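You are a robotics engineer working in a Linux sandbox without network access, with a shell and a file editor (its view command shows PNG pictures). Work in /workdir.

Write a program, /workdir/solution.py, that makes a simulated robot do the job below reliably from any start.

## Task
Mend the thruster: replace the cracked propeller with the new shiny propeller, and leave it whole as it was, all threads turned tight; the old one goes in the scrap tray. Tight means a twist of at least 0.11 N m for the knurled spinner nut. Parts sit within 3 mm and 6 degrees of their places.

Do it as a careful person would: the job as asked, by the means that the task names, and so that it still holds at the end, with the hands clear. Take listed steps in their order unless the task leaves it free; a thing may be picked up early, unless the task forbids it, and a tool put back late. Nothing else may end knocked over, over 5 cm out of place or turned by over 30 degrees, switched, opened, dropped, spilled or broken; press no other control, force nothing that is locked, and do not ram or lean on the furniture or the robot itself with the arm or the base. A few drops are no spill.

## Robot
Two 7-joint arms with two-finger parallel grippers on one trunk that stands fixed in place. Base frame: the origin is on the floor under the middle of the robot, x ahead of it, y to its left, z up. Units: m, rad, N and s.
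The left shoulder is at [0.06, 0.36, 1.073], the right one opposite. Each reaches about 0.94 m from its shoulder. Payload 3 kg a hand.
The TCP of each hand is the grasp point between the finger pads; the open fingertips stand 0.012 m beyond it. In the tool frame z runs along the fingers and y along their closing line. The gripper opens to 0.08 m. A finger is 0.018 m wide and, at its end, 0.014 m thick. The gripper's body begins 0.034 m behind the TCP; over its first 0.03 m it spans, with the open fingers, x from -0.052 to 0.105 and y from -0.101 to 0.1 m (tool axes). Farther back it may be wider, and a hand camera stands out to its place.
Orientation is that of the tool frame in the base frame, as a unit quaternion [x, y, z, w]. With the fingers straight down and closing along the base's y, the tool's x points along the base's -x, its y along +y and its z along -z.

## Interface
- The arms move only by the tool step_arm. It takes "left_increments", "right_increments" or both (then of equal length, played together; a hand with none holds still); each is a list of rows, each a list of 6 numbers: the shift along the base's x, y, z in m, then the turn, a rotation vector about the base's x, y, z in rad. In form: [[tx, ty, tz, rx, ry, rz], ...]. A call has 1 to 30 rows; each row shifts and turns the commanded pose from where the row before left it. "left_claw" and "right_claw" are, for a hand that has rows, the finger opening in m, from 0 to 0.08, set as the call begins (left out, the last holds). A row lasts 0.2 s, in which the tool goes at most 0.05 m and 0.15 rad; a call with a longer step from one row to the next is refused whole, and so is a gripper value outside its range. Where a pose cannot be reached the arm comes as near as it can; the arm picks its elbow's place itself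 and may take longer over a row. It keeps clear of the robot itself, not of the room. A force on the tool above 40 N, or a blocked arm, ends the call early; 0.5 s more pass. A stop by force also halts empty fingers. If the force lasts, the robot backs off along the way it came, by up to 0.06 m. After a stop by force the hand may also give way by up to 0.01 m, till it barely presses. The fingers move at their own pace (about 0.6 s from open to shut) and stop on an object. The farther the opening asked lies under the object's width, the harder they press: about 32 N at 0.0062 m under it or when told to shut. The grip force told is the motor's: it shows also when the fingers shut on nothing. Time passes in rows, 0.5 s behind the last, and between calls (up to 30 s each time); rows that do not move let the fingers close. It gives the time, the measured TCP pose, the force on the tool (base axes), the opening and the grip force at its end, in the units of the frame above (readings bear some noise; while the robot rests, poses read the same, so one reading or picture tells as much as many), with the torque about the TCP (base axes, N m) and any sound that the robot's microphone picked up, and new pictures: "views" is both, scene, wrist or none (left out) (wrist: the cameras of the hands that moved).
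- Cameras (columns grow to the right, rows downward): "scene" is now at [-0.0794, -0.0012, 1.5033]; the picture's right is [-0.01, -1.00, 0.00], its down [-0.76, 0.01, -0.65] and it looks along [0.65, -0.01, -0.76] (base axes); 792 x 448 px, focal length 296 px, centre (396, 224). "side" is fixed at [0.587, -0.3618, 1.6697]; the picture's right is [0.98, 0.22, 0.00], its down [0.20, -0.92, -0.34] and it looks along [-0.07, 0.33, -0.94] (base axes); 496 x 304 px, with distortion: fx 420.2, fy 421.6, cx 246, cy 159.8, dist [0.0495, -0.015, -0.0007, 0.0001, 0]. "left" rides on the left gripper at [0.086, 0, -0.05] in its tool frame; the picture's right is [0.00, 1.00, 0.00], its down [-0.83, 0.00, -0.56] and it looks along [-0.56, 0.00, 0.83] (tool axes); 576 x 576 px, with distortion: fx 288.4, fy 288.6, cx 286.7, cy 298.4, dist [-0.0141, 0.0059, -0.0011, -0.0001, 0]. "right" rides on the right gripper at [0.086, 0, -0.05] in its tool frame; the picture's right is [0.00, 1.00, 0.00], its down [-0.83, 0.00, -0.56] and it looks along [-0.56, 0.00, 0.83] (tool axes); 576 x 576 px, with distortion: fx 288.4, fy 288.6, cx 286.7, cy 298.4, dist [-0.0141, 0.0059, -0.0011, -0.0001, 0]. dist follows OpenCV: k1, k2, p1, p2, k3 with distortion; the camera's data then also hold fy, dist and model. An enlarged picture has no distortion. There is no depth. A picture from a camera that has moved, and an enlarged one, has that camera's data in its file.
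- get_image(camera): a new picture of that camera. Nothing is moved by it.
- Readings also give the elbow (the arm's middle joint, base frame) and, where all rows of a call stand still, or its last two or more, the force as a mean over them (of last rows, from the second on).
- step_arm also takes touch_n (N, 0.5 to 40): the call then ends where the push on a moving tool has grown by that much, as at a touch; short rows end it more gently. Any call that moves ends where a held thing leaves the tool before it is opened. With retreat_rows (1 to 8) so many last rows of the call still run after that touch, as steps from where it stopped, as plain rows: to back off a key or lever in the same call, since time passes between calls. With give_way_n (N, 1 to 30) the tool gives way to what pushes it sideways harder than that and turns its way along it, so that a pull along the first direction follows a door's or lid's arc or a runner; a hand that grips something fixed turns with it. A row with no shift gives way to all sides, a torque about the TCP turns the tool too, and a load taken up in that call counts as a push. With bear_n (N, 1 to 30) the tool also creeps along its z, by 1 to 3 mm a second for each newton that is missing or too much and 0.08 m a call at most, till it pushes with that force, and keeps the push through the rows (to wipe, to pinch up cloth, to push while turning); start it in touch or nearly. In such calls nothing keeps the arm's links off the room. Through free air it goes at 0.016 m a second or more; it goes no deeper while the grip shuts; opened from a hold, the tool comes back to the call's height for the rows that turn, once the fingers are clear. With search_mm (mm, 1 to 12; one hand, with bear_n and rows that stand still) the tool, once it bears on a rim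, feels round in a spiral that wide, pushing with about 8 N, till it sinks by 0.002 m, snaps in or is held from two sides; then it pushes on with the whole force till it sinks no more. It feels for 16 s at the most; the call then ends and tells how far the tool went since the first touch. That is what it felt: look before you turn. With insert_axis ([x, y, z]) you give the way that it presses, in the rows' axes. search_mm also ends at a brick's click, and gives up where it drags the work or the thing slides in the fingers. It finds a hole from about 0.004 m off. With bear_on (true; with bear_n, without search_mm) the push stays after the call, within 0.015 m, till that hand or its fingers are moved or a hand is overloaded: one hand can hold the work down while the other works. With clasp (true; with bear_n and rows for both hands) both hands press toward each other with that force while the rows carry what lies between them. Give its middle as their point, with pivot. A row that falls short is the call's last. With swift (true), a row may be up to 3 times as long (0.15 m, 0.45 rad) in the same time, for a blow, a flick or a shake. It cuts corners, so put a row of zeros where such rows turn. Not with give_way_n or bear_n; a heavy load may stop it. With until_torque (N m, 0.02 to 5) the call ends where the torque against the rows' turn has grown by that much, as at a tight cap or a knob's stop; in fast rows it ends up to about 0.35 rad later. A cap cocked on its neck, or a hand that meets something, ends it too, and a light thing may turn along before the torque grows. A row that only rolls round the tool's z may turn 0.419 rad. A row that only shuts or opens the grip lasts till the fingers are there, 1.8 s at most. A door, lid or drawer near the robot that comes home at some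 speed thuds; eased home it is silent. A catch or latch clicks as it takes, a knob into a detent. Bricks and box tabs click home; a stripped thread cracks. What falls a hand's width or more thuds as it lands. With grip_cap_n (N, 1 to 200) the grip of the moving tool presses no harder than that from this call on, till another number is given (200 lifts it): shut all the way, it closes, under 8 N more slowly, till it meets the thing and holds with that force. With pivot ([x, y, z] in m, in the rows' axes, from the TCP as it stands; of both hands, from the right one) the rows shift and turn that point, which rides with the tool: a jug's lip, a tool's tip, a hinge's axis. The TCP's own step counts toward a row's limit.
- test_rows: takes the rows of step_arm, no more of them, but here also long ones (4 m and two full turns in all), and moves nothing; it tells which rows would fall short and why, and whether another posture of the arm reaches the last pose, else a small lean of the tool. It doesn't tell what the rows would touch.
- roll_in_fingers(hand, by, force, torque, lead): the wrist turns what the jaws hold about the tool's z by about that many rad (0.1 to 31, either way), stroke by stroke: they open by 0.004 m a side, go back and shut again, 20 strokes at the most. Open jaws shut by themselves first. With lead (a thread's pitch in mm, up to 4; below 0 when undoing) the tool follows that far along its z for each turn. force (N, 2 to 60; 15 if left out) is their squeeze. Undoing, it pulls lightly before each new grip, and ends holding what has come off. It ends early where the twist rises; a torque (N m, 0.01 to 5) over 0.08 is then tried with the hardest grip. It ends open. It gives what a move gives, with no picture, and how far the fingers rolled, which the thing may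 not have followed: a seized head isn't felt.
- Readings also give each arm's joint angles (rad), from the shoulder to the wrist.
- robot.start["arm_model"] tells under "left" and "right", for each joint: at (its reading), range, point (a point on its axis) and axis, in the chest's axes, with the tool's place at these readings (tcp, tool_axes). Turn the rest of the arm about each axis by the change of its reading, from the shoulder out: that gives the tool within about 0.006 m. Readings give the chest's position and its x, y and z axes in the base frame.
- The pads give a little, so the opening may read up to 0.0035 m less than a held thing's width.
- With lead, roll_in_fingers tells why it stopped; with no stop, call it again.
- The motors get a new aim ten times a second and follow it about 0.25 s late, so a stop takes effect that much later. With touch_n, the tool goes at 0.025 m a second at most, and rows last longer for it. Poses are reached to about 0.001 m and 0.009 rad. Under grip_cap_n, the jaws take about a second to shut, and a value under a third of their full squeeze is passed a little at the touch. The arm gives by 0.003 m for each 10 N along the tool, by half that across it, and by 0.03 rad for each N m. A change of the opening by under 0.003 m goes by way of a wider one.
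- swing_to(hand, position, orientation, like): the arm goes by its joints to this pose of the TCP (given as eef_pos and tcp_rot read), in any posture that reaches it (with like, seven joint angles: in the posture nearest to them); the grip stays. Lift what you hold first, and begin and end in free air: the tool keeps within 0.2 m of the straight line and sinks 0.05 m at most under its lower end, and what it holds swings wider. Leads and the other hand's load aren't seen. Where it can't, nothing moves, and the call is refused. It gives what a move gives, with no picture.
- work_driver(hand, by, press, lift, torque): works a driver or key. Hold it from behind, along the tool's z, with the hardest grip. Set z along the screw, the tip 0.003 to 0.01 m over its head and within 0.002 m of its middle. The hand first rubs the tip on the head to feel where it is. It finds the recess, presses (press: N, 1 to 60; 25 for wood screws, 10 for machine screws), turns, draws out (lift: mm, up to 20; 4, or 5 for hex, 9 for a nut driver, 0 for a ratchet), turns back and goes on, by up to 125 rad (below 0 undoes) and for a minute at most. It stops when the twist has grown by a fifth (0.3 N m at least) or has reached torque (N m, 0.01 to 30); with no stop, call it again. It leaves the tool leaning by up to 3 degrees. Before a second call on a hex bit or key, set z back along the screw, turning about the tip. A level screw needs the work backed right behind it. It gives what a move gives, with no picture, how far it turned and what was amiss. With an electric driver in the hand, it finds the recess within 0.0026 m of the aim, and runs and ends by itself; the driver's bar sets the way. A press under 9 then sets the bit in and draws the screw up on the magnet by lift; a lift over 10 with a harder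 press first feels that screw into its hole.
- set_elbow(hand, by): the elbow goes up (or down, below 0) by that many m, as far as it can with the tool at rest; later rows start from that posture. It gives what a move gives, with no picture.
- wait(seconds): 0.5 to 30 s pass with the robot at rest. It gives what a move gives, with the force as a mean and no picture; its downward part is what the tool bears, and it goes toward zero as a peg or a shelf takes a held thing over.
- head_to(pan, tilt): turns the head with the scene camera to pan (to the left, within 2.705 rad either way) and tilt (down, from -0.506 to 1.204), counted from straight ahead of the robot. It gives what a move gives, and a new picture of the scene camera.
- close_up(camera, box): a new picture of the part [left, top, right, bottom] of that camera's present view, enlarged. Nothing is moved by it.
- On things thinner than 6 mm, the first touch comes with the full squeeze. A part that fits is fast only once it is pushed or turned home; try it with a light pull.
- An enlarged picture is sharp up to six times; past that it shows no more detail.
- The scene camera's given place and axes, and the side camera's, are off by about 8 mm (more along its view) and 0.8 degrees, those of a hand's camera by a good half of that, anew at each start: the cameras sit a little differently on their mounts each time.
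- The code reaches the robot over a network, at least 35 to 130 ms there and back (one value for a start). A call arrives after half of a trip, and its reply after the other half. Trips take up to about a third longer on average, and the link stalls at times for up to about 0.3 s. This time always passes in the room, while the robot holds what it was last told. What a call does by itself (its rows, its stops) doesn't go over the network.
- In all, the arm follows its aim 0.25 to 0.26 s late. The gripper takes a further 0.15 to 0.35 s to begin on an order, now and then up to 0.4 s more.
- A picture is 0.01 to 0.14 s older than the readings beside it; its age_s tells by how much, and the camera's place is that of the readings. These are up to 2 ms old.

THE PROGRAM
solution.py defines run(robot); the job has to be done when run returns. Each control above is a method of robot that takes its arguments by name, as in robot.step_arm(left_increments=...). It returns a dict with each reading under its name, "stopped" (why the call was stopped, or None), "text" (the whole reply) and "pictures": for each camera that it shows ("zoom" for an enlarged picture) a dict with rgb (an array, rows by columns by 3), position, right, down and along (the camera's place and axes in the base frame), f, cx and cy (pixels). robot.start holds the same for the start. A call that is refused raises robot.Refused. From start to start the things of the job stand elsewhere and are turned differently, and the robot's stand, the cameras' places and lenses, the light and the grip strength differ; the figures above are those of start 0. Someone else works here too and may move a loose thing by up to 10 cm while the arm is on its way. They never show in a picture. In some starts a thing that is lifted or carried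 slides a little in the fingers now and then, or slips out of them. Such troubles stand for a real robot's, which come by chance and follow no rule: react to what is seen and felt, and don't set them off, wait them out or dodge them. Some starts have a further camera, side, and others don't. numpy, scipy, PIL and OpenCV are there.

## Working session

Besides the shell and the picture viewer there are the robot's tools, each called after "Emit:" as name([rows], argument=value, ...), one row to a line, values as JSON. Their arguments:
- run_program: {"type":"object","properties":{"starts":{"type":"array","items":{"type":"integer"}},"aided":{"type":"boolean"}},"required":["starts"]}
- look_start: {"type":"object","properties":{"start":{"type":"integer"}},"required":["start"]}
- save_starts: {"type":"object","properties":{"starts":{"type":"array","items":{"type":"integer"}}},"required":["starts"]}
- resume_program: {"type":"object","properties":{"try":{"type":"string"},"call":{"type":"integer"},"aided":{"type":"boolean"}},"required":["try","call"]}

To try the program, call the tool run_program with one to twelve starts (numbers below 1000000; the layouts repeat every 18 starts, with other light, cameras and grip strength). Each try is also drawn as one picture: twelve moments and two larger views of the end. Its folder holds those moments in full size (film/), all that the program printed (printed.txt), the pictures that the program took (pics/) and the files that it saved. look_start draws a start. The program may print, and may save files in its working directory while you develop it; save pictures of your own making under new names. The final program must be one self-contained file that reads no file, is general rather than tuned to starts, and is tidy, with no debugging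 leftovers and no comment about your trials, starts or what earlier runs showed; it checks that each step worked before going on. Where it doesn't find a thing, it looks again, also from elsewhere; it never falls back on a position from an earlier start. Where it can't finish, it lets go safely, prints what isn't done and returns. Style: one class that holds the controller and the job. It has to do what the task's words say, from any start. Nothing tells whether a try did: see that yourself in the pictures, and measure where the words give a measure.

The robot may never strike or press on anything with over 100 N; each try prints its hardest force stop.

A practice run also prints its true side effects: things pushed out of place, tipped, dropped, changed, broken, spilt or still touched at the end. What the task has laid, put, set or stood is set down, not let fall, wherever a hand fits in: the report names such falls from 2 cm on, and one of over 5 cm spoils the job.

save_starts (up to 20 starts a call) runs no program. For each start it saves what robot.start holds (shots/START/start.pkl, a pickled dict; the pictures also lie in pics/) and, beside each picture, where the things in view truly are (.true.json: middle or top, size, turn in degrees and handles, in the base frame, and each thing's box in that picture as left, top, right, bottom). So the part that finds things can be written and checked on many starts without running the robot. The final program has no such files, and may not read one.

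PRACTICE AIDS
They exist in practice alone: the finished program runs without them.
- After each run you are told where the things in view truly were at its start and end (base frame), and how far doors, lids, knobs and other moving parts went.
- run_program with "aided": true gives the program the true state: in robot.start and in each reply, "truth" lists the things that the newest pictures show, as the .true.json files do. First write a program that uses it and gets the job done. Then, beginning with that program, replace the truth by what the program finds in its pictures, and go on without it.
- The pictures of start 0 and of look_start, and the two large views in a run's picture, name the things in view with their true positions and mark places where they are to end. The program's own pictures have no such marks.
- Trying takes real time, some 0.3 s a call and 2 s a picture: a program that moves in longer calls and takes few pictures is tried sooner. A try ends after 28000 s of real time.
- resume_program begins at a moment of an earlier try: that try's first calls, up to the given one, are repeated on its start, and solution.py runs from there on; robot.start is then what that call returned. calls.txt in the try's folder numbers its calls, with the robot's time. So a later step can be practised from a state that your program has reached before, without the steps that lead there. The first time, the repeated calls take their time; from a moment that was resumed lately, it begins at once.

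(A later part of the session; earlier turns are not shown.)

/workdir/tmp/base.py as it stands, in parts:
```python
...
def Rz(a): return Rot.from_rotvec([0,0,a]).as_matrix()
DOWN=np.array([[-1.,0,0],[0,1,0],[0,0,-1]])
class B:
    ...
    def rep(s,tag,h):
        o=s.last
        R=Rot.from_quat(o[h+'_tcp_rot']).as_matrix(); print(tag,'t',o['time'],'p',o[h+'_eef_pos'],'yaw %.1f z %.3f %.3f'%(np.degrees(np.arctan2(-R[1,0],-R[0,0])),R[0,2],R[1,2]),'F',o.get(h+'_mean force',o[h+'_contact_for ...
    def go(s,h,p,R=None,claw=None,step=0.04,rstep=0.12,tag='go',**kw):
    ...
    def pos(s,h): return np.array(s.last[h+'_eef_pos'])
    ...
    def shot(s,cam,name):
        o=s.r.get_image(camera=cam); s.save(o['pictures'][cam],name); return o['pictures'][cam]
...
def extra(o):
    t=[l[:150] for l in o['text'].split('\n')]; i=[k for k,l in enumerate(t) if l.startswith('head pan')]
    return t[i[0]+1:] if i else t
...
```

```bash
cd /workdir/runs/009_start0; grep -v -e 'T cracked' printed.txt | cut -c1-220
```

```text
[{'name': 'shiny propeller', 'centre': [0.639, 0.005, 0.801], 'size': [0.053, 0.059, 0.026], 'yaw': 66.0, 'tilt': 0, 'foot_top_z': [0.788, 0.814]}, {'name': 'knurled spinner nut', 'centre': [0.636, 0.0, 0.825], 'size': [
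go t 537.2 p [0.6365, 0.0002, 0.8271] yaw 89.8 z 0.000 0.003 F [-0.8, 1.1, -0.6] M [-0.02, -0.01, 0.01] w 0.0339 g 0.0 j7 -0.827 []
free (np.float64(-0.008), np.float64(0.022))
grip t 549.5 p [0.6361, 0.0003, 0.8278] yaw 89.8 z -0.001 0.001 F [-0.39, 0.07, 0.0] M [0.02, 0.08, -0.04] w 0.0221 g 31.6 j7 -0.829 []
gripped (np.float64(0.023), np.float64(0.068))
turn t 561.3 p [0.6361, 0.0003, 0.8278] yaw 88.9 z -0.004 -0.001 F [-0.2, -3.3, 0.1] M [0.0, 0.04, 0.11] w 0.0221 g 32.7 j7 -0.813 []
(np.float64(-0.012), np.float64(0.047)) [([0.639, 0.005, 0.801], 66.0), ([0.636, 0.0, 0.825], -58.0)]
turn t 567.6 p [0.6361, 0.0003, 0.8279] yaw 87.9 z -0.004 -0.001 F [-0.2, -0.1, -0.4] M [-0.04, 0.02, 0.13] w 0.0222 g 32.3 j7 -0.798 []
(np.float64(0.02), np.float64(0.043)) [([0.639, 0.005, 0.801], 66.0), ([0.636, 0.0, 0.825], -58.0)]
turn t 574.0 p [0.6361, 0.0003, 0.8279] yaw 86.4 z -0.002 -0.004 F [0.4, 0.5, 0.4] M [0.01, 0.0, 0.11] w 0.0222 g 32.5 j7 -0.775 []
(np.float64(-0.052), np.float64(0.06)) [([0.639, 0.005, 0.801], 66.0), ([0.636, 0.0, 0.825], -58.0)]
turn t 580.4 p [0.6361, 0.0003, 0.828] yaw 85.5 z -0.001 -0.001 F [-0.7, 0.1, -0.5] M [-0.02, 0.01, 0.07] w 0.0221 g 31.2 j7 -0.759 []
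(np.float64(-0.03), np.float64(0.046)) [([0.639, 0.005, 0.801], 66.0), ([0.636, 0.0, 0.825], -58.0)]
turn t 586.8 p [0.6361, 0.0003, 0.828] yaw 84.4 z -0.003 -0.003 F [-0.6, -0.7, 2.3] M [-0.02, 0.02, 0.09] w 0.0221 g 32.2 j7 -0.742 []
(np.float64(-0.012), np.float64(0.043)) [([0.639, 0.005, 0.801], 66.0), ([0.636, 0.0, 0.825], -58.0)]
turn t 593.2 p [0.6361, 0.0003, 0.828] yaw 83.4 z -0.003 -0.003 F [-0.9, 0.3, 3.3] M [0.02, 0.01, 0.09] w 0.0219 g 32.2 j7 -0.726 []
(np.float64(-0.04), np.float64(0.083)) [([0.639, 0.005, 0.801], 66.0), ([0.636, 0.0, 0.825], -58.0)]
turn t 599.6 p [0.6361, 0.0002, 0.8281] yaw 82.0 z -0.003 -0.003 F [-0.8, 0.1, -0.1] M [-0.03, -0.02, 0.06] w 0.0219 g 31.9 j7 -0.705 []
(np.float64(-0.026), np.float64(0.012)) [([0.639, 0.005, 0.801], 66.0), ([0.636, 0.0, 0.825], -58.0)]
open t 606.5 p [0.6361, 0.0001, 0.8282] yaw 81.7 z 0.000 0.000 F [-0.3, -0.15, -0.01] M [-0.01, 0.0, -0.03] w 0.05 g 0.0 j7 -0.702 []
go t 608.3 p [0.6356, 0.0004, 0.8994] yaw 45.2 z 0.002 0.001 F [-0.4, 0.0, -0.3] M [-0.01, 0.0, -0.01] w 0.05 g 0.0 j7 -0.138 []
go t 610.4 p [0.7063, -0.113, 0.9018] yaw 45.2 z 0.002 0.001 F [-0.6, 0.4, 0.2] M [0.0, 0.02, 0.02] w 0.05 g 0.0 j7 -0.347 []
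   T shiny propeller [0.639, 0.005, 0.801] 66.0 0 [0.788, 0.814]
   T knurled spinner nut [0.636, 0.0, 0.825] -58.0 0 [0.814, 0.836]
   T duct guard [0.708, -0.114, 0.782] -45.0 0 [0.74, 0.825]
go t 612.2 p [0.7069, -0.1133, 0.8405] yaw 45.2 z 0.002 0.001 F [0.3, -0.2, -0.8] M [-0.03, -0.03, -0.01] w 0.05 g 0.1 j7 -0.339 []
go t 613.8 p [0.7073, -0.1127, 0.8198] yaw 45.2 z 0.002 0.001 F [-0.1, 0.7, 0.4] M [0.0, 0.0, 0.04] w 0.05 g 0.1 j7 -0.335 []
grip t 615.4 p [0.7073, -0.1127, 0.82] yaw 45.2 z 0.002 0.001 F [-0.04, -0.2, -0.2] M [0.01, -0.01, 0.02] w 0.0244 g 31.8 j7 -0.335 []
go t 616.6 p [0.7058, -0.1146, 0.9307] yaw 45.2 z 0.001 -0.002 F [0.3, -0.1, -1.0] M [0.01, 0.04, 0.02] w 0.0244 g 32.1 j7 -0.354 []
go t 618.0 p [0.6383, -0.0005, 0.931] yaw 45.2 z 0.004 -0.000 F [0.4, -0.4, -1.0] M [0.06, 0.03, 0.01] w 0.0244 g 31.4 j7 -0.145 []
go t 619.7 p [0.6358, 0.0009, 0.8751] yaw 45.2 z 0.002 0.001 F [0.3, 0.6, 0.3] M [0.02, -0.01, 0.02] w 0.0244 g 31.8 j7 -0.129 []
   T shiny propeller [0.639, 0.005, 0.801] 66.0 0 [0.788, 0.814]
   T knurled spinner nut [0.636, 0.0, 0.825] -58.0 0 [0.814, 0.836]
   T duct guard [0.636, 0.001, 0.837] -45.0 0 [0.795, 0.88]
go t 621.2 p [0.6355, 0.0003, 0.8674] yaw 45.2 z 0.002 0.001 F [0.3, 0.2, 0.2] M [-0.02, -0.04, 0.01] w 0.0244 g 31.7 j7 -0.129 []
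wait t 622.3 p [0.6357, -0.0, 0.8675] yaw 45.2 z 0.002 0.001 F [0.16, 0.19, -0.24] M [0.01, -0.02, -0.01] w 0.0244 g 32.3 j7 -0.129 []
[([0.636, 0.0, 0.83], -45.0, 0)]
go t 623.3 p [0.6355, -0.0001, 0.8642] yaw 45.2 z 0.002 0.001 F [-0.1, -0.5, -0.5] M [0.03, -0.01, -0.04] w 0.0244 g 31.8 j7 -0.127 []
wait t 624.3 p [0.6355, -0.0001, 0.8643] yaw 45.2 z 0.002 0.001 F [0.17, 0.07, -0.19] M [0.01, -0.01, 0.02] w 0.0244 g 31.9 j7 -0.127 []
[([0.636, 0.0, 0.827], -45.0, 0)]
go t 625.3 p [0.6356, 0.0, 0.8626] yaw 45.2 z 0.002 0.001 F [0.1, -0.5, -0.3] M [0.0, 0.01, 0.02] w 0.0244 g 32.1 j7 -0.127 []
wait t 626.4 p [0.6355, 0.0, 0.8627] yaw 45.2 z 0.002 0.001 F [0.07, -0.31, -0.11] M [0.01, 0.0, 0.01] w 0.0244 g 31.6 j7 -0.127 []
[([0.636, 0.0, 0.825], -45.0, 0)]
go t 627.2 p [0.6358, 0.0006, 0.8617] yaw 45.2 z 0.004 -0.000 F [0.3, -1.2, -0.2] M [-0.08, -0.01, -0.02] w 0.0244 g 32.1 j7 -0.124 []
wait t 628.2 p [0.6358, 0.0004, 0.8615] yaw 45.2 z 0.004 -0.000 F [0.51, -0.5, -0.32] M [-0.05, -0.02, 0.01] w 0.0244 g 32.0 j7 -0.126 []
[([0.636, 0.001, 0.824], -45.0, 0)]
go t 629.0 p [0.6359, 0.0007, 0.8609] yaw 45.2 z 0.002 0.001 F [0.8, -0.1, 0.6] M [-0.05, -0.05, 0.03] w 0.0244 g 31.9 j7 -0.126 []
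wait t 630.1 p [0.6358, 0.0006, 0.8608] yaw 45.2 z 0.002 0.001 F [0.3, -0.2, 1.75] M [0.01, 0.0, 0.0] w 0.0244 g 32.3 j7 -0.126 []
[([0.636, 0.001, 0.824], -45.0, 0)]
go t 630.9 p [0.6358, 0.0001, 0.8602] yaw 45.2 z 0.002 0.001 F [2.5, 0.2, 1.2] M [0.01, 0.0, 0.02] w 0.0244 g 31.8 j7 -0.126 ['heard: snap']
wait t 632.0 p [0.636, 0.0, 0.86] yaw 45.2 z 0.002 0.001 F [4.17, -0.39, 0.2] M [-0.03, 0.01, 0.03] w 0.0244 g 31.4 j7 -0.126 []
[([0.636, 0.0, 0.823], -45.0, 0)]
go t 632.7 p [0.636, 0.0, 0.86] yaw 45.2 z 0.002 0.001 F [0.8, -2.4, 4.3] M [-0.02, 0.04, -0.02] w 0.0244 g 31.6 j7 -0.126 []
wait t 633.8 p [0.636, 0.0, 0.86] yaw 45.2 z 0.002 0.001 F [1.56, -2.36, 4.08] M [0.0, 0.01, -0.01] w 0.0244 g 31.5 j7 -0.126 []
[([0.636, 0.0, 0.823], -45.0, 0)]
go t 634.6 p [0.636, 0.0, 0.86] yaw 45.2 z 0.004 0.002 F [2.1, -0.5, 5.5] M [-0.04, 0.01, -0.01] w 0.0244 g 32.1 j7 -0.127 []
wait t 635.7 p [0.636, 0.0, 0.8599] yaw 45.2 z 0.004 0.002 F [1.69, -1.05, 5.47] M [-0.01, 0.02, 0.0] w 0.0244 g 32.2 j7 -0.127 []
[([0.636, 0.0, 0.823], -45.0, 0)]
go t 636.5 p [0.636, 0.0, 0.8599] yaw 45.2 z 0.004 0.002 F [2.2, -0.8, 4.5] M [-0.01, 0.02, 0.0] w 0.0244 g 32.4 j7 -0.127 []
wait t 637.5 p [0.636, 0.0, 0.8599] yaw 45.2 z 0.004 0.002 F [1.73, -1.0, 5.53] M [0.04, 0.01, 0.02] w 0.0244 g 32.2 j7 -0.127 []
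[([0.636, 0.0, 0.823], -45.0, 0)]
go t 638.3 p [0.6361, 0.0, 0.8599] yaw 45.2 z 0.004 0.002 F [0.8, -1.0, 7.9] M [-0.01, 0.0, -0.01] w 0.0244 g 31.8 j7 -0.127 []
wait t 639.4 p [0.6361, 0.0, 0.8599] yaw 45.2 z 0.006 0.002 F [0.91, -1.06, 7.39] M [0.01, -0.01, -0.01] w 0.0244 g 32.2 j7 -0.127 []
[([0.636, 0.0, 0.823], -45.0, 0)]
go t 640.2 p [0.6361, 0.0, 0.8599] yaw 45.2 z 0.006 0.002 F [-2.5, -1.9, 10.4] M [-0.01, 0.03, -0.03] w 0.0244 g 32.0 j7 -0.127 []
wait t 641.3 p [0.6361, 0.0, 0.8599] yaw 45.2 z 0.006 0.002 F [-2.88, -2.87, 9.71] M [-0.01, 0.01, -0.02] w 0.0244 g 32.4 j7 -0.127 []
[([0.636, 0.0, 0.823], -45.0, 0)]
open t 643.3 p [0.6361, 0.0, 0.8599] yaw 45.2 z 0.004 0.002 F [0.27, 0.05, 0.13] M [0.03, 0.0, 0.0] w 0.0494 g 0.1 j7 -0.127 []
go t 644.4 p [0.6359, 0.0001, 0.9486] yaw 45.1 z 0.004 0.002 F [-0.4, -0.3, -0.9] M [0.02, 0.0, 0.01] w 0.0494 g 0.1 j7 -0.147 []
   T shiny propeller [0.639, 0.005, 0.801] 66.0 0 [0.788, 0.814]
   T knurled spinner nut [0.636, 0.0, 0.825] -58.0 0 [0.814, 0.836]
   T duct guard [0.636, 0.0, 0.823] -45.0 0 [0.78, 0.865]
```

```bash
cd /workdir; cat tmp/base.py > solution.py; cat >> solution.py <<'E'
def run(robot):
    b=B.__new__(B); b.r=robot; b.p={}; b.R={}; h='right'
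    b.last=robot.wait(seconds=0.5)
    C=np.array([0.6364,0,0.0]); Z=np.array([0,0,1.])
    def nut():
        print('   ',[(t['centre'],t['yaw']) for t in b.last['truth'] if 'nut' in t['name'] or 'shiny' in t['name']])
    b.go(h,C+Z*0.828,Rz(np.radians(90))@DOWN)
    nut()
    b.last=robot.step_arm(right_increments=[[0]*6]*3,right_claw=0.0); b.rep('grip',h); nut()
    for i in range(4):
        b.last=robot.step_arm(right_increments=[[0,0,0,0,0,0.05]]*4); b.rep('undo',h); nut()
    for i in range(14):
        b.last=robot.step_arm(right_increments=[[0,0,0,0,0,-0.03]]*3); b.rep('turn',h); nut()
    b.last=robot.step_arm(right_increments=[[0]*6]*3,right_claw=0.04); b.rep('open',h); nut()
    for tq in (0.11,0.15,0.2,0.25,0.3,0.4,0.6,1.0):
        o=b.last=robot.roll_in_fingers(hand=h,by=1.5,force=30,lead=1.0,torque=tq); b.rep('roll %.2f'%tq,h); nut()
E
```

```text
(no output)
```

Emit:
resume_program(try="008_start0", call=173, aided=true)

```text
start 0: the program ran to its end; ended at 667 s after 30 calls; force stops 1, the hardest at 40 N; side effects: th nut is still touched; picture: runs/010_start0/film.png
truly, at the start (base frame, m): shiny propeller middle [0.722, -0.217, 0.753], turned 78.0 degrees; knurled spinner nut middle [0.636, 0.0, 0.825], turned -45.0 degrees; duct guard middle [0.636, 0.0, 0.823], turned -45.0 degrees; cracked propeller middle [0.641, -0.004, 0.801], turned -45.0 degrees; scrap tray top [0.462, 0.014, 0.744], turned -35.0 degrees; thruster leaflet middle [0.747, 0.131, 0.873], turned -43.0 degrees; scrap tray middle [0.462, 0.014, 0.752], turned -35.0 degrees
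truly, at the end (base frame, m): shiny propeller middle [0.639, 0.005, 0.801], turned 66.0 degrees; knurled spinner nut middle [0.636, 0.0, 0.825], turned -60.0 degrees; duct guard middle [0.708, -0.114, 0.782], turned -45.0 degrees; cracked propeller middle [0.466, 0.011, 0.757], turned -41.0 degrees; scrap tray top [0.462, 0.014, 0.744], turned -35.0 degrees; thruster leaflet middle [0.747, 0.131, 0.873], turned -43.0 degrees; scrap tray middle [0.462, 0.014, 0.752], turned -35.0 degrees
0.01, 0.22] M [-0.05, -0.03, -0.01] w 0.04 g 0.1 j7 -0.422 []
    [([0.639, 0.005, 0.801], 66.0), ([0.636, 0.0, 0.825], -60.0)]
roll 0.11 t 575.3 p [0.636, 0.0, 0.829] yaw 61.8 z 0.004 0.000 F [0.03, -0.12, -0.03] M [-0.04, 0.0, -0.02] w 0.0352 g 0.0 j7 -0.389 ['fingers rolled: 0.017', 'strokes: 2', 'stopped: the twist at the wrist rose to the torque asked for']
    [([0.639, 0.005, 0.801], 66.0), ([0.636, 0.0, 0.825], -55.0)]
roll 0.15 t 587.2 p [0.6366, 0.0003, 0.8299] yaw 49.6 z 0.004 0.002 F [0.06, 0.13, 0.08] M [0.02, 0.01, -0.03] w 0.0354 g 0.0 j7 -0.197 ['fingers rolled: 0.035', 'strokes: 2', 'stopped: the twist at the wrist rose to the torque asked for']
    [([0.639, 0.005, 0.801], 66.0), ([0.636, 0.0, 0.825], -56.0)]
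roll 0.20 t 598.8 p [0.6366, 0.0005, 0.8308] yaw 42.9 z 0.006 0.000 F [0.07, 0.02, 0.14] M [-0.01, 0.0, -0.01] w 0.0344 g 0.1 j7 -0.091 ['fingers rolled: 0.035', 'strokes: 2', 'stopped: the twist at the wrist rose to the torque asked for']
    [([0.639, 0.005, 0.801], 66.0), ([0.636, 0.0, 0.825], -60.0)]
roll 0.25 t 610.3 p [0.637, 0.0008, 0.832] yaw 39.5 z 0.008 0.001 F [0.03, 0.0, 0.14] M [0.0, -0.01, 0.02] w 0.0343 g 0.1 j7 -0.038 ['fingers rolled: 0.035', 'strokes: 2', 'stopped: the twist at the wrist rose to the torque asked for']
    [([0.639, 0.005, 0.801], 66.0), ([0.636, 0.0, 0.825], -60.0)]
roll 0.30 t 618.6 p [0.6374, -0.0009, 0.8345] yaw -46.5 z 0.010 -0.002 F [-0.1, -0.11, 0.51] M [0.0, 0.0, 0.01] w 0.0336 g 0.1 j7 1.306 ['fingers rolled: 1.501', 'strokes: 2']
    [([0.639, 0.005, 0.801], 66.0), ([0.636, 0.0, 0.825], -60.0)]
roll 0.40 t 633.6 p [0.6367, -0.0007, 0.8352] yaw -72.3 z 0.002 -0.004 F [-0.37, -0.27, 0.61] M [-0.01, -0.01, 0.02] w 0.0331 g 0.1 j7 1.712 ['fingers rolled: 1.501', 'strokes: 2']
    [([0.639, 0.005, 0.801], 66.0), ([0.636, 0.0, 0.825], -60.0)]
roll 0.60 t 654.6 p [0.6363, 0.0003, 0.8373] yaw -38.1 z 0.006 -0.006 F [-0.14, 0.04, 0.69] M [0.01, 0.03, -0.02] w 0.0332 g 0.0 j7 1.183 ['fingers rolled: 1.501', 'strokes: 2']
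    [([0.639, 0.005, 0.801], 66.0), ([0.636, 0.0, 0.825], -60.0)]
roll 1.00 t 666.6 p [0.6367, 0.0001, 0.8486] yaw -62.8 z -0.002 -0.003 F [-1.2, -0.7, 2.5] M [-0.03, 0.0, 0.01] w 0.0 g 23.5 j7 1.569 ['stops so far: 1, the hardest at 40 N', 'stopped: the force on the tool passed its limit at 40 N (the readings are from after the stop); the commanded pose is now the measured one', 'fingers rolled: 0.908', 'strokes: 2']
    [([0.639, 0.005, 0.801], 66.0), ([0.636, 0.0, 0.825], -60.0)]
```

```bash
cd /workdir/runs/010_start0; cat printed.txt | cut -c1-260
```

```text
go t 537.9 p [0.6358, -0.0001, 0.8272] yaw 89.8 z 0.001 -0.001 F [1.0, -0.4, -0.2] M [-0.04, -0.02, 0.02] w 0.034 g 0.1 j7 -0.824 []
    [([0.639, 0.005, 0.801], 66.0), ([0.636, 0.0, 0.825], -58.0)]
grip t 539.5 p [0.6362, -0.0001, 0.8272] yaw 89.8 z 0.001 -0.001 F [0.77, -0.03, 0.01] M [-0.07, 0.03, -0.01] w 0.0226 g 31.8 j7 -0.824 []
    [([0.639, 0.005, 0.801], 66.0), ([0.636, 0.0, 0.825], -58.0)]
undo t 540.9 p [0.6362, -0.0001, 0.8273] yaw 101.1 z 0.003 -0.005 F [3.0, -1.2, -0.3] M [0.01, 0.0, -0.16] w 0.0226 g 32.2 j7 -0.998 []
    [([0.639, 0.005, 0.801], 66.0), ([0.636, 0.0, 0.825], -47.0)]
undo t 542.7 p [0.6362, -0.0001, 0.8273] yaw 112.6 z 0.003 -0.002 F [3.8, -1.4, 0.6] M [0.03, -0.02, 0.02] w 0.0226 g 31.9 j7 -1.182 []
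    [([0.639, 0.005, 0.801], 66.0), ([0.636, 0.0, 0.825], -35.0)]
undo t 544.0 p [0.6361, -0.0001, 0.8274] yaw 124.3 z 0.004 -0.000 F [4.4, -0.2, -0.4] M [-0.03, 0.04, -0.01] w 0.0226 g 32.0 j7 -1.365 []
    [([0.639, 0.005, 0.801], 66.0), ([0.636, 0.0, 0.825], -24.0)]
undo t 545.4 p [0.6361, -0.0001, 0.8274] yaw 135.7 z 0.006 -0.002 F [2.0, -0.3, -0.8] M [0.02, 0.02, 0.02] w 0.0226 g 31.8 j7 -1.543 []
    [([0.639, 0.005, 0.801], 66.0), ([0.636, 0.0, 0.825], -12.0)]
turn t 546.6 p [0.6361, 0.0, 0.8274] yaw 130.6 z 0.004 0.000 F [-0.8, 0.0, 1.7] M [0.02, 0.0, 0.01] w 0.0226 g 32.4 j7 -1.464 []
    [([0.639, 0.005, 0.801], 66.0), ([0.636, 0.0, 0.825], -17.0)]
turn t 547.8 p [0.6361, 0.0, 0.8274] yaw 125.2 z 0.004 -0.000 F [4.2, 0.7, 0.5] M [-0.05, 0.06, -0.01] w 0.0226 g 32.2 j7 -1.379 []
    [([0.639, 0.005, 0.801], 66.0), ([0.636, 0.0, 0.825], -23.0)]
turn t 549.0 p [0.6362, 0.0, 0.8274] yaw 120.0 z 0.000 -0.000 F [0.6, -1.0, 0.7] M [0.03, 0.0, 0.0] w 0.0226 g 31.9 j7 -1.3 []
    [([0.639, 0.005, 0.801], 66.0), ([0.636, 0.0, 0.825], -28.0)]
turn t 550.1 p [0.6361, 0.0, 0.8274] yaw 115.0 z 0.003 0.001 F [3.1, 0.7, 0.4] M [-0.06, 0.02, -0.01] w 0.0226 g 32.6 j7 -1.222 []
    [([0.639, 0.005, 0.801], 66.0), ([0.636, 0.0, 0.825], -33.0)]
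turn t 551.3 p [0.6361, 0.0, 0.8274] yaw 110.0 z 0.003 0.000 F [3.0, 0.1, -0.4] M [-0.03, 0.0, 0.08] w 0.0226 g 31.9 j7 -1.143 []
    [([0.639, 0.005, 0.801], 66.0), ([0.636, 0.0, 0.825], -38.0)]
turn t 552.5 p [0.6361, 0.0, 0.8274] yaw 105.0 z 0.002 0.003 F [2.1, 0.4, -0.7] M [-0.01, 0.03, 0.07] w 0.0226 g 31.9 j7 -1.061 []
    [([0.639, 0.005, 0.801], 66.0), ([0.636, 0.0, 0.825], -43.0)]
turn t 553.7 p [0.6361, 0.0001, 0.8274] yaw 99.8 z 0.003 0.000 F [-0.7, -2.7, 0.7] M [0.01, 0.06, 0.14] w 0.0226 g 31.6 j7 -0.981 []
    [([0.639, 0.005, 0.801], 66.0), ([0.636, 0.0, 0.825], -47.0)]
turn t 554.8 p [0.6362, 0.0008, 0.8276] yaw 94.3 z 0.003 0.000 F [0.5, 0.4, 0.3] M [0.0, 0.05, 0.04] w 0.0221 g 31.9 j7 -0.895 []
    [([0.639, 0.005, 0.801], 66.0), ([0.636, 0.0, 0.825], -47.0)]
turn t 556.0 p [0.6362, 0.0006, 0.8279] yaw 89.5 z 0.003 -0.000 F [2.9, 0.2, -0.2] M [-0.01, -0.03, 0.1] w 0.0221 g 31.5 j7 -0.82 []
    [([0.639, 0.005, 0.801], 66.0), ([0.636, 0.0, 0.825], -47.0)]
turn t 557.2 p [0.6363, 0.0006, 0.8281] yaw 84.4 z 0.002 0.004 F [3.3, 0.3, -0.7] M [-0.01, -0.02, 0.18] w 0.0219 g 32.0 j7 -0.744 []
    [([0.639, 0.005, 0.801], 66.0), ([0.636, 0.0, 0.825], -51.0)]
turn t 558.4 p [0.6363, 0.0006, 0.8281] yaw 79.0 z 0.003 -0.003 F [-0.5, 0.8, 1.8] M [-0.03, 0.05, 0.14] w 0.0219 g 32.0 j7 -0.654 []
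    [([0.639, 0.005, 0.801], 66.0), ([0.636, 0.0, 0.825], -55.0)]
turn t 559.5 p [0.6363, 0.0006, 0.8281] yaw 74.2 z 0.005 -0.004 F [3.0, 0.9, 2.1] M [0.01, 0.04, 0.17] w 0.0219 g 32.0 j7 -0.578 []
    [([0.639, 0.005, 0.801], 66.0), ([0.636, 0.0, 0.825], -60.0)]
turn t 560.7 p [0.6361, 0.0002, 0.8285] yaw 69.0 z 0.004 -0.002 F [3.4, 0.3, 2.0] M [0.03, -0.04, 0.22] w 0.0219 g 32.5 j7 -0.497 []
    [([0.639, 0.005, 0.801], 66.0), ([0.636, 0.0, 0.825], -60.0)]
turn t 561.9 p [0.636, 0.0, 0.8287] yaw 64.0 z 0.004 0.000 F [2.6, -0.4, 2.4] M [0.02, -0.04, 0.23] w 0.0219 g 32.1 j7 -0.422 []
    [([0.639, 0.005, 0.801], 66.0), ([0.636, 0.0, 0.825], -60.0)]
open t 563.9 p [0.636, 0.0, 0.8287] yaw 64.1 z 0.004 0.000 F [0.44, 0.01, 0.22] M [-0.05, -0.03, -0.01] w 0.04 g 0.1 j7 -0.422 []
    [([0.639, 0.005, 0.801], 66.0), ([0.636, 0.0, 0.825], -60.0)]
roll 0.11 t 575.3 p [0.636, 0.0, 0.829] yaw 61.8 z 0.004 0.000 F [0.03, -0.12, -0.03] M [-0.04, 0.0, -0.02] w 0.0352 g 0.0 j7 -0.389 ['fingers rolled: 0.017', 'strokes: 2', 'stopped: the twist at the wrist rose to the torque asked for']
    [([0.639, 0.005, 0.801], 66.0), ([0.636, 0.0, 0.825], -55.0)]
roll 0.15 t 587.2 p [0.6366, 0.0003, 0.8299] yaw 49.6 z 0.004 0.002 F [0.06, 0.13, 0.08] M [0.02, 0.01, -0.03] w 0.0354 g 0.0 j7 -0.197 ['fingers rolled: 0.035', 'strokes: 2', 'stopped: the twist at the wrist rose to the torque asked for']
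    [([0.639, 0.005, 0.801], 66.0), ([0.636, 0.0, 0.825], -56.0)]
roll 0.20 t 598.8 p [0.6366, 0.0005, 0.8308] yaw 42.9 z 0.006 0.000 F [0.07, 0.02, 0.14] M [-0.01, 0.0, -0.01] w 0.0344 g 0.1 j7 -0.091 ['fingers rolled: 0.035', 'strokes: 2', 'stopped: the twist at the wrist rose to the torque asked for']
    [([0.639, 0.005, 0.801], 66.0), ([0.636, 0.0, 0.825], -60.0)]
roll 0.25 t 610.3 p [0.637, 0.0008, 0.832] yaw 39.5 z 0.008 0.001 F [0.03, 0.0, 0.14] M [0.0, -0.01, 0.02] w 0.0343 g 0.1 j7 -0.038 ['fingers rolled: 0.035', 'strokes: 2', 'stopped: the twist at the wrist rose to the torque asked for']
    [([0.639, 0.005, 0.801], 66.0), ([0.636, 0.0, 0.825], -60.0)]
roll 0.30 t 618.6 p [0.6374, -0.0009, 0.8345] yaw -46.5 z 0.010 -0.002 F [-0.1, -0.11, 0.51] M [0.0, 0.0, 0.01] w 0.0336 g 0.1 j7 1.306 ['fingers rolled: 1.501', 'strokes: 2']
    [([0.639, 0.005, 0.801], 66.0), ([0.636, 0.0, 0.825], -60.0)]
roll 0.40 t 633.6 p [0.6367, -0.0007, 0.8352] yaw -72.3 z 0.002 -0.004 F [-0.37, -0.27, 0.61] M [-0.01, -0.01, 0.02] w 0.0331 g 0.1 j7 1.712 ['fingers rolled: 1.501', 'strokes: 2']
    [([0.639, 0.005, 0.801], 66.0), ([0.636, 0.0, 0.825], -60.0)]
roll 0.60 t 654.6 p [0.6363, 0.0003, 0.8373] yaw -38.1 z 0.006 -0.006 F [-0.14, 0.04, 0.69] M [0.01, 0.03, -0.02] w 0.0332 g 0.0 j7 1.183 ['fingers rolled: 1.501', 'strokes: 2']
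    [([0.639, 0.005, 0.801], 66.0), ([0.636, 0.0, 0.825], -60.0)]
roll 1.00 t 666.6 p [0.6367, 0.0001, 0.8486] yaw -62.8 z -0.002 -0.003 F [-1.2, -0.7, 2.5] M [-0.03, 0.0, 0.01] w 0.0 g 23.5 j7 1.569 ['stops so far: 1, the hardest at 40 N', 'stopped: the force on the tool passed its limit at 40 N (the readings are from after
    [([0.639, 0.005, 0.801], 66.0), ([0.636, 0.0, 0.825], -60.0)]
```

```bash
cd /workdir; cat tmp/base.py > solution.py; cat >> solution.py <<'E'
def run(robot):
    b=B(robot); Z=np.array([0,0,1.])
    b.rep=lambda *a:None
    def T(n):
        for t in b.last['truth']:
            if n in t['name'] and 'centre' in t: return t
    g=T('guard'); C=np.array(g['centre'])*[1,1,0]; yaw=np.radians(g['yaw'])
    h='left' if C[1]>0.2 else 'right'; o='left' if h=='right' else 'right'
    b.go(o,[0.33,0.3 if o=='left' else -0.3,1.25])
    R=Rz(yaw+np.pi/2)@DOWN; f=Rz(yaw)@[0,1,0]; side=Rz(yaw)@[1,0,0]
    def log(tag,n):
        t=T(n); p=b.pos(h); Rr=Rot.from_quat(b.last[h+'_tcp_rot']).as_matrix()
        print('%-8s %-6s t%6.1f'%(tag,n,b.last['time']),'tcp',np.round(p,3),'at',t['centre'],'in hand',np.round(Rr.T@(t['centre']-p)*1000),'yaw',t['yaw'],'tilt',t['tilt'],'w',b.last[h+'_gripper_width'],'g',b.last[h+'_grasp_force'],[e[:90] for e in extra(b.last) if 'changed by as much' not in e])
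    def place(n):
        t=T(n); c=np.array(t['centre'])
        if n=='shiny': c=c-Rz(np.radians(t['yaw']))@[0.006,0,0]
        return c*[1,1,0],t['foot_top_z'][1]
    def cycle(n,dest,zc,zdown,dz):
        for k in range(3):
            P,top=place(n); log('before',n)
            if T(n)['tilt']>10: return False
            b.go(h,np.r_[b.p[h][:2],max(zc,top+0.04)],R,claw=0.05)
            b.go(h,P+Z*max(zc,top+0.04),R); log('above',n)
            b.go(h,P+Z*(top+0.025),R); log('hover',n)
            if np.linalg.norm(place(n)[0]-P)>0.004: continue
            b.go(h,P+Z*(top+dz),R,step=0.01); log('down',n)
            if np.linalg.norm(place(n)[0]-P)<0.004: break
        b.last=getattr(robot,'step_arm')(**{h+'_increments':[[0]*6],h+'_claw':0.0}); log('grip',n)
        for tag,p,kw in (('lift',P+Z*zc,{}),('carry',dest+Z*zc,{}),('lower',dest+Z*(zdown+0.012),{}),('touch',dest+Z*(zdown-0.005),dict(step=0.004,touch_n=5))):
            b.go(h,p,R,**kw); log(tag,n)
            if b.last[h+'_gripper_width']<0.01 or (b.last['stopped'] and tag!='touch'):
                b.last=robot.wait(seconds=1); log('LOST',n); b.shot(h,'lost_%s_%d'%(n,b.last['time'])); b.last=robot.get_image(camera='scene'); b.last=robot.wait(seconds=.5); return False
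        b.last=robot.step_arm(**{h+'_increments':[[0]*6],h+'_claw':0.05}); log('open',n)
        b.go(h,dest+Z*zc,R); log('up',n)
        return True
    b.go(h,np.r_[C[:2],1.1],R)
    P0,_=place('shiny')
    G=C-f*0.0+side*0.12 if np.linalg.norm(P0-(C+side*0.12))>0.1 else C+side*0.25-f*0.02
    for i in range(2):
        if cycle('guard',G,0.93,0.82,-0.005): cycle('guard',C,0.93,0.857,-0.005)
        else: break
    Q=C+side*0.14-f*0.09
    for i in range(2):
        cycle('shiny',Q,0.86,0.767,0.001)
        cycle('shiny',P0,0.86,0.767,0.001)
E
```

```text
(no output)
```

Emit:
run_program(starts=[1,2,3,4,5,6,7,8,9,10,11,12], aided=true)

```text
start 1: the program ran to its end; ended at 99 s after 86 calls; force stops 18, the hardest at 54 N; side effects: th duct is still touched; picture: runs/011_start1/film.png
truly, at the start (base frame, m): shiny propeller middle [0.716, -0.241, 0.753], turned 150.0 degrees; knurled spinner nut middle [0.566, -0.071, 0.825], turned -45.0 degrees; duct guard middle [0.566, -0.071, 0.823], turned -45.0 degrees; cracked propeller middle [0.57, -0.075, 0.801], turned -45.0 degrees; scrap tray top [0.421, -0.027, 0.744], turned -16.0 degrees; thruster leaflet middle [0.679, 0.068, 0.873], turned -46.0 degrees; scrap tray middle [0.421, -0.027, 0.752], turned -16.0 degrees
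truly, at the end (base frame, m): shiny propeller middle [0.716, -0.241, 0.753], turned 150.0 degrees; knurled spinner nut middle [0.566, -0.071, 0.825], turned -45.0 degrees; duct guard middle [0.591, -0.09, 0.829], turned -57.0 degrees; cracked propeller middle [0.57, -0.075, 0.801], turned -47.0 degrees; scrap tray top [0.421, -0.027, 0.744], turned -16.0 degrees; thruster leaflet middle [0.679, 0.068, 0.873], turned -46.0 degrees; scrap tray middle [0.421, -0.027, 0.752], turned -16.0 degrees
on the tool passed its limit at 48 N (the reading']
grip     shiny  t  85.0 tcp [ 0.607 -0.095  0.868] at [0.716, -0.241, 0.753] in hand [  34. -190.   95.] yaw 150.0 tilt 0 w 0.0251 g 41.0 ['stops so far: 12, the hardest at 54 N', 'stopped in row 1 (right hand): the force on the tool passed its limit at 44 N (the reading']
lift     shiny  t  86.0 tcp [ 0.609 -0.098  0.869] at [0.716, -0.241, 0.753] in hand [  34. -189.   92.] yaw 150.0 tilt 0 w 0.025 g 40.8 ['stops so far: 13, the hardest at 54 N', 'stopped in row 2 (right hand): the force on the tool passed its limit at 53 N (the reading']
LOST     shiny  t  87.6 tcp [ 0.61  -0.097  0.869] at [0.716, -0.241, 0.753] in hand [  35. -189.   91.] yaw 150.0 tilt 0 w 0.025 g 41.2 ['stops so far: 13, the hardest at 54 N']
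before   shiny  t  89.1 tcp [ 0.61  -0.097  0.869] at [0.716, -0.241, 0.753] in hand [  35. -189.   91.] yaw 150.0 tilt 0 w 0.025 g 41.3 ['stops so far: 13, the hardest at 54 N']
above    shiny  t  91.6 tcp [ 0.616 -0.101  0.867] at [0.716, -0.241, 0.753] in hand [  31. -172.  110.] yaw 150.0 tilt 0 w 0.0537 g 0.9 ['stops so far: 14, the hardest at 54 N', 'stopped in row 3 (right hand): the force on the tool passed its limit at 44 N (the reading']
hover    shiny  t  92.5 tcp [ 0.618 -0.103  0.866] at [0.716, -0.241, 0.753] in hand [  33. -172.  104.] yaw 150.0 tilt 0 w 0.0561 g 4.0 ['stops so far: 15, the hardest at 54 N', 'stopped in row 2 (right hand): the force on the tool passed its limit at 48 N (the reading']
down     shiny  t  93.8 tcp [ 0.624 -0.106  0.864] at [0.716, -0.241, 0.753] in hand [  35. -167.   98.] yaw 150.0 tilt 0 w 0.0787 g 0.0 ['stops so far: 16, the hardest at 54 N', 'stopped in row 4 (right hand): the force on the tool passed its limit at 50 N (the reading']
grip     shiny  t  95.0 tcp [ 0.61  -0.092  0.866] at [0.716, -0.241, 0.753] in hand [  39. -190.   94.] yaw 150.0 tilt 0 w 0.0268 g 7.2 ['stops so far: 17, the hardest at 54 N', 'stopped in row 1 (right hand): the force on the tool passed its limit at 48 N (the reading']
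lift     shiny  t  96.2 tcp [ 0.616 -0.098  0.868] at [0.716, -0.241, 0.753] in hand [  40. -182.   95.] yaw 150.0 tilt 0 w 0.039 g 3.3 ['stops so far: 18, the hardest at 54 N', 'stopped in row 3 (right hand): the force on the tool passed its limit at 50 N (the reading']
LOST     shiny  t  97.8 tcp [ 0.616 -0.1    0.867] at [0.716, -0.241, 0.753] in hand [  39. -180.   95.] yaw 150.0 tilt 0 w 0.0396 g 1.5 ['stops so far: 18, the hardest at 54 N']

start 2: the program ran to its end; ended at 111 s after 90 calls; force stops 0; side effects: none; picture: runs/011_start2/film.png
truly, at the start (base frame, m): shiny propeller middle [0.713, -0.246, 0.753], turned 89.0 degrees; knurled spinner nut middle [0.672, -0.035, 0.825], turned -45.0 degrees; duct guard middle [0.672, -0.035, 0.823], turned -45.0 degrees; cracked propeller middle [0.676, -0.039, 0.801], turned -45.0 degrees; scrap tray top [0.525, 0.059, 0.744], turned -53.0 degrees; thruster leaflet middle [0.803, 0.078, 0.873], turned -46.0 degrees; scrap tray middle [0.525, 0.059, 0.752], turned -53.0 degrees
truly, at the end (base frame, m): shiny propeller middle [0.715, -0.245, 0.753], turned 87.0 degrees; knurled spinner nut middle [0.672, -0.035, 0.825], turned -45.0 degrees; duct guard middle [0.678, -0.042, 0.826], turned -38.0 degrees; cracked propeller middle [0.676, -0.04, 0.801], turned -45.0 degrees; scrap tray top [0.525, 0.059, 0.744], turned -53.0 degrees; thruster leaflet middle [0.803, 0.078, 0.873], turned -46.0 degrees; scrap tray middle [0.525, 0.059, 0.752], turned -53.0 degrees
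.768] at [0.714, -0.246, 0.753] in hand [-5.  4. 15.] yaw 88.0 tilt 0 w 0.05 g 0.1 []
grip     shiny  t  90.5 tcp [ 0.713 -0.252  0.768] at [0.714, -0.246, 0.753] in hand [-5.  4. 15.] yaw 88.0 tilt 0 w 0.0171 g 33.2 []
lift     shiny  t  91.7 tcp [ 0.713 -0.252  0.862] at [0.713, -0.246, 0.847] in hand [-5.  4. 15.] yaw 88.0 tilt 0 w 0.0171 g 33.3 []
carry    shiny  t  92.6 tcp [ 0.708 -0.198  0.861] at [0.708, -0.192, 0.846] in hand [-5.  4. 15.] yaw 88.0 tilt 0 w 0.0171 g 33.2 []
lower    shiny  t  93.8 tcp [ 0.71  -0.196  0.779] at [0.711, -0.19, 0.764] in hand [-5.  4. 15.] yaw 88.0 tilt 0 w 0.0171 g 33.1 []
touch    shiny  t  95.6 tcp [ 0.708 -0.197  0.768] at [0.709, -0.191, 0.753] in hand [-5.  4. 15.] yaw 87.0 tilt 0 w 0.0171 g 33.2 []
open     shiny  t  96.8 tcp [ 0.708 -0.197  0.768] at [0.709, -0.191, 0.753] in hand [-5.  4. 15.] yaw 87.0 tilt 0 w 0.0498 g 0.0 []
up       shiny  t  98.0 tcp [ 0.705 -0.197  0.859] at [0.709, -0.191, 0.753] in hand [ -7.   2. 106.] yaw 87.0 tilt 0 w 0.0498 g 0.0 []
before   shiny  t  98.0 tcp [ 0.705 -0.197  0.859] at [0.709, -0.191, 0.753] in hand [ -7.   2. 106.] yaw 87.0 tilt 0 w 0.0498 g 0.0 []
above    shiny  t  99.6 tcp [ 0.707 -0.197  0.86 ] at [0.709, -0.191, 0.753] in hand [ -6.   3. 107.] yaw 87.0 tilt 0 w 0.0498 g 0.1 []
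hover    shiny  t 100.6 tcp [ 0.707 -0.198  0.79 ] at [0.709, -0.191, 0.753] in hand [-7.  4. 37.] yaw 87.0 tilt 0 w 0.0498 g 0.0 []
down     shiny  t 101.8 tcp [ 0.707 -0.198  0.765] at [0.709, -0.191, 0.753] in hand [-6.  3. 12.] yaw 87.0 tilt 0 w 0.0498 g 0.1 []
grip     shiny  t 103.2 tcp [ 0.707 -0.198  0.766] at [0.709, -0.19, 0.753] in hand [-7.  4. 13.] yaw 87.0 tilt 0 w 0.0171 g 32.6 []
lift     shiny  t 104.4 tcp [ 0.706 -0.196  0.858] at [0.708, -0.189, 0.846] in hand [-6.  4. 13.] yaw 87.0 tilt 0 w 0.0171 g 33.2 []
carry    shiny  t 105.4 tcp [ 0.712 -0.25   0.86 ] at [0.714, -0.243, 0.847] in hand [-6.  4. 13.] yaw 87.0 tilt 0 w 0.0171 g 33.2 []
lower    shiny  t 106.6 tcp [ 0.713 -0.251  0.777] at [0.715, -0.243, 0.764] in hand [-7.  4. 13.] yaw 87.0 tilt 0 w 0.0171 g 33.4 []
touch    shiny  t 108.3 tcp [ 0.713 -0.252  0.766] at [0.715, -0.245, 0.753] in hand [-6.  3. 12.] yaw 87.0 tilt 0 w 0.0171 g 32.9 []
open     shiny  t 109.5 tcp [ 0.712 -0.252  0.766] at [0.715, -0.245, 0.753] in hand [-7.  3. 12.] yaw 87.0 tilt 0 w 0.0498 g 0.1 []
up       shiny  t 110.7 tcp [ 0.709 -0.252  0.861] at [0.715, -0.245, 0.753] in hand [ -9.   1. 108.] yaw 87.0 tilt 0 w 0.0498 g 0.1 []

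start 3: the program ran to its end; ended at 112 s after 88 calls; force stops 10, the hardest at 58 N; side effects: none; picture: runs/011_start3/film.png
truly, at the start (base frame, m): shiny propeller middle [0.742, -0.102, 0.753], turned -133.0 degrees; knurled spinner nut middle [0.636, 0.0, 0.825], turned -45.0 degrees; duct guard middle [0.636, 0.0, 0.823], turned -45.0 degrees; cracked propeller middle [0.641, -0.004, 0.801], turned -45.0 degrees; scrap tray top [0.512, 0.104, 0.744], turned -66.0 degrees; thruster leaflet middle [0.759, 0.123, 0.873], turned -45.0 degrees; scrap tray middle [0.512, 0.104, 0.752], turned -66.0 degrees
truly, at the end (base frame, m): shiny propeller middle [0.741, -0.101, 0.753], turned -135.0 degrees; knurled spinner nut middle [0.636, 0.0, 0.825], turned -45.0 degrees; duct guard middle [0.615, -0.018, 0.826], turned -118.0 degrees; cracked propeller middle [0.64, -0.004, 0.801], turned -51.0 degrees; scrap tray top [0.512, 0.104, 0.744], turned -66.0 degrees; thruster leaflet middle [0.759, 0.123, 0.873], turned -45.0 degrees; scrap tray middle [0.512, 0.104, 0.752], turned -66.0 degrees
.0169 g 35.2 ['stops so far: 10, the hardest at 58 N']
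touch    shiny  t  96.6 tcp [ 0.672 -0.165  0.765] at [0.668, -0.169, 0.753] in hand [ 6.  0. 12.] yaw -135.0 tilt 0 w 0.017 g 35.2 ['stops so far: 10, the hardest at 58 N']
open     shiny  t  97.9 tcp [ 0.672 -0.165  0.765] at [0.667, -0.169, 0.753] in hand [ 6.  1. 12.] yaw -135.0 tilt 0 w 0.0499 g 0.1 ['stops so far: 10, the hardest at 58 N']
up       shiny  t  99.1 tcp [ 0.671 -0.163  0.86 ] at [0.667, -0.169, 0.753] in hand [  8.  -2. 107.] yaw -135.0 tilt 0 w 0.0499 g 0.1 ['stops so far: 10, the hardest at 58 N']
before   shiny  t  99.1 tcp [ 0.671 -0.163  0.86 ] at [0.667, -0.169, 0.753] in hand [  8.  -2. 107.] yaw -135.0 tilt 0 w 0.0499 g 0.1 ['stops so far: 10, the hardest at 58 N']
above    shiny  t 100.8 tcp [ 0.671 -0.165  0.86 ] at [0.667, -0.169, 0.753] in hand [  6.  -1. 107.] yaw -135.0 tilt 0 w 0.0499 g 0.0 ['stops so far: 10, the hardest at 58 N']
hover    shiny  t 101.9 tcp [ 0.672 -0.166  0.791] at [0.667, -0.169, 0.753] in hand [ 6.  1. 38.] yaw -135.0 tilt 0 w 0.0499 g 0.0 ['stops so far: 10, the hardest at 58 N']
down     shiny  t 103.1 tcp [ 0.672 -0.165  0.767] at [0.667, -0.169, 0.753] in hand [ 6.  0. 14.] yaw -135.0 tilt 0 w 0.0499 g 0.1 ['stops so far: 10, the hardest at 58 N']
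grip     shiny  t 104.3 tcp [ 0.671 -0.165  0.767] at [0.667, -0.169, 0.753] in hand [ 6.  0. 14.] yaw -135.0 tilt 0 w 0.017 g 34.6 ['stops so far: 10, the hardest at 58 N']
lift     shiny  t 105.6 tcp [ 0.67  -0.166  0.86 ] at [0.667, -0.17, 0.846] in hand [ 5. -1. 14.] yaw -135.0 tilt 0 w 0.017 g 35.1 ['stops so far: 10, the hardest at 58 N']
carry    shiny  t 106.8 tcp [ 0.744 -0.096  0.862] at [0.741, -0.1, 0.848] in hand [ 5. -0. 14.] yaw -135.0 tilt 0 w 0.017 g 34.8 ['stops so far: 10, the hardest at 58 N']
lower    shiny  t 108.0 tcp [ 0.745 -0.097  0.781] at [0.741, -0.101, 0.767] in hand [ 6. -0. 14.] yaw -135.0 tilt 0 w 0.017 g 34.9 ['stops so far: 10, the hardest at 58 N']
touch    shiny  t 110.0 tcp [ 0.745 -0.098  0.767] at [0.741, -0.101, 0.753] in hand [ 5.  1. 14.] yaw -135.0 tilt 0 w 0.017 g 35.4 ['stops so far: 10, the hardest at 58 N']
open     shiny  t 111.2 tcp [ 0.745 -0.098  0.767] at [0.741, -0.101, 0.753] in hand [ 5.  1. 14.] yaw -135.0 tilt 0 w 0.0498 g 0.1 ['stops so far: 10, the hardest at 58 N']
up       shiny  t 112.4 tcp [ 0.747 -0.099  0.861] at [0.741, -0.101, 0.753] in hand [  5.   3. 108.] yaw -135.0 tilt 0 w 0.0498 g 0.0 ['stops so far: 10, the hardest at 58 N']

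start 4: the program ran to its end; ended at 120 s after 90 calls; force stops 0; side effects: none; picture: runs/011_start4/film.png
truly, at the start (base frame, m): shiny propeller middle [0.687, -0.192, 0.753], turned -89.0 degrees; knurled spinner nut middle [0.672, -0.035, 0.825], turned -45.0 degrees; duct guard middle [0.672, -0.035, 0.823], turned -45.0 degrees; cracked propeller middle [0.676, -0.039, 0.801], turned -45.0 degrees; scrap tray top [0.54, 0.051, 0.744], turned -37.0 degrees; thruster leaflet middle [0.795, 0.087, 0.873], turned -45.0 degrees; scrap tray middle [0.54, 0.051, 0.752], turned -37.0 degrees
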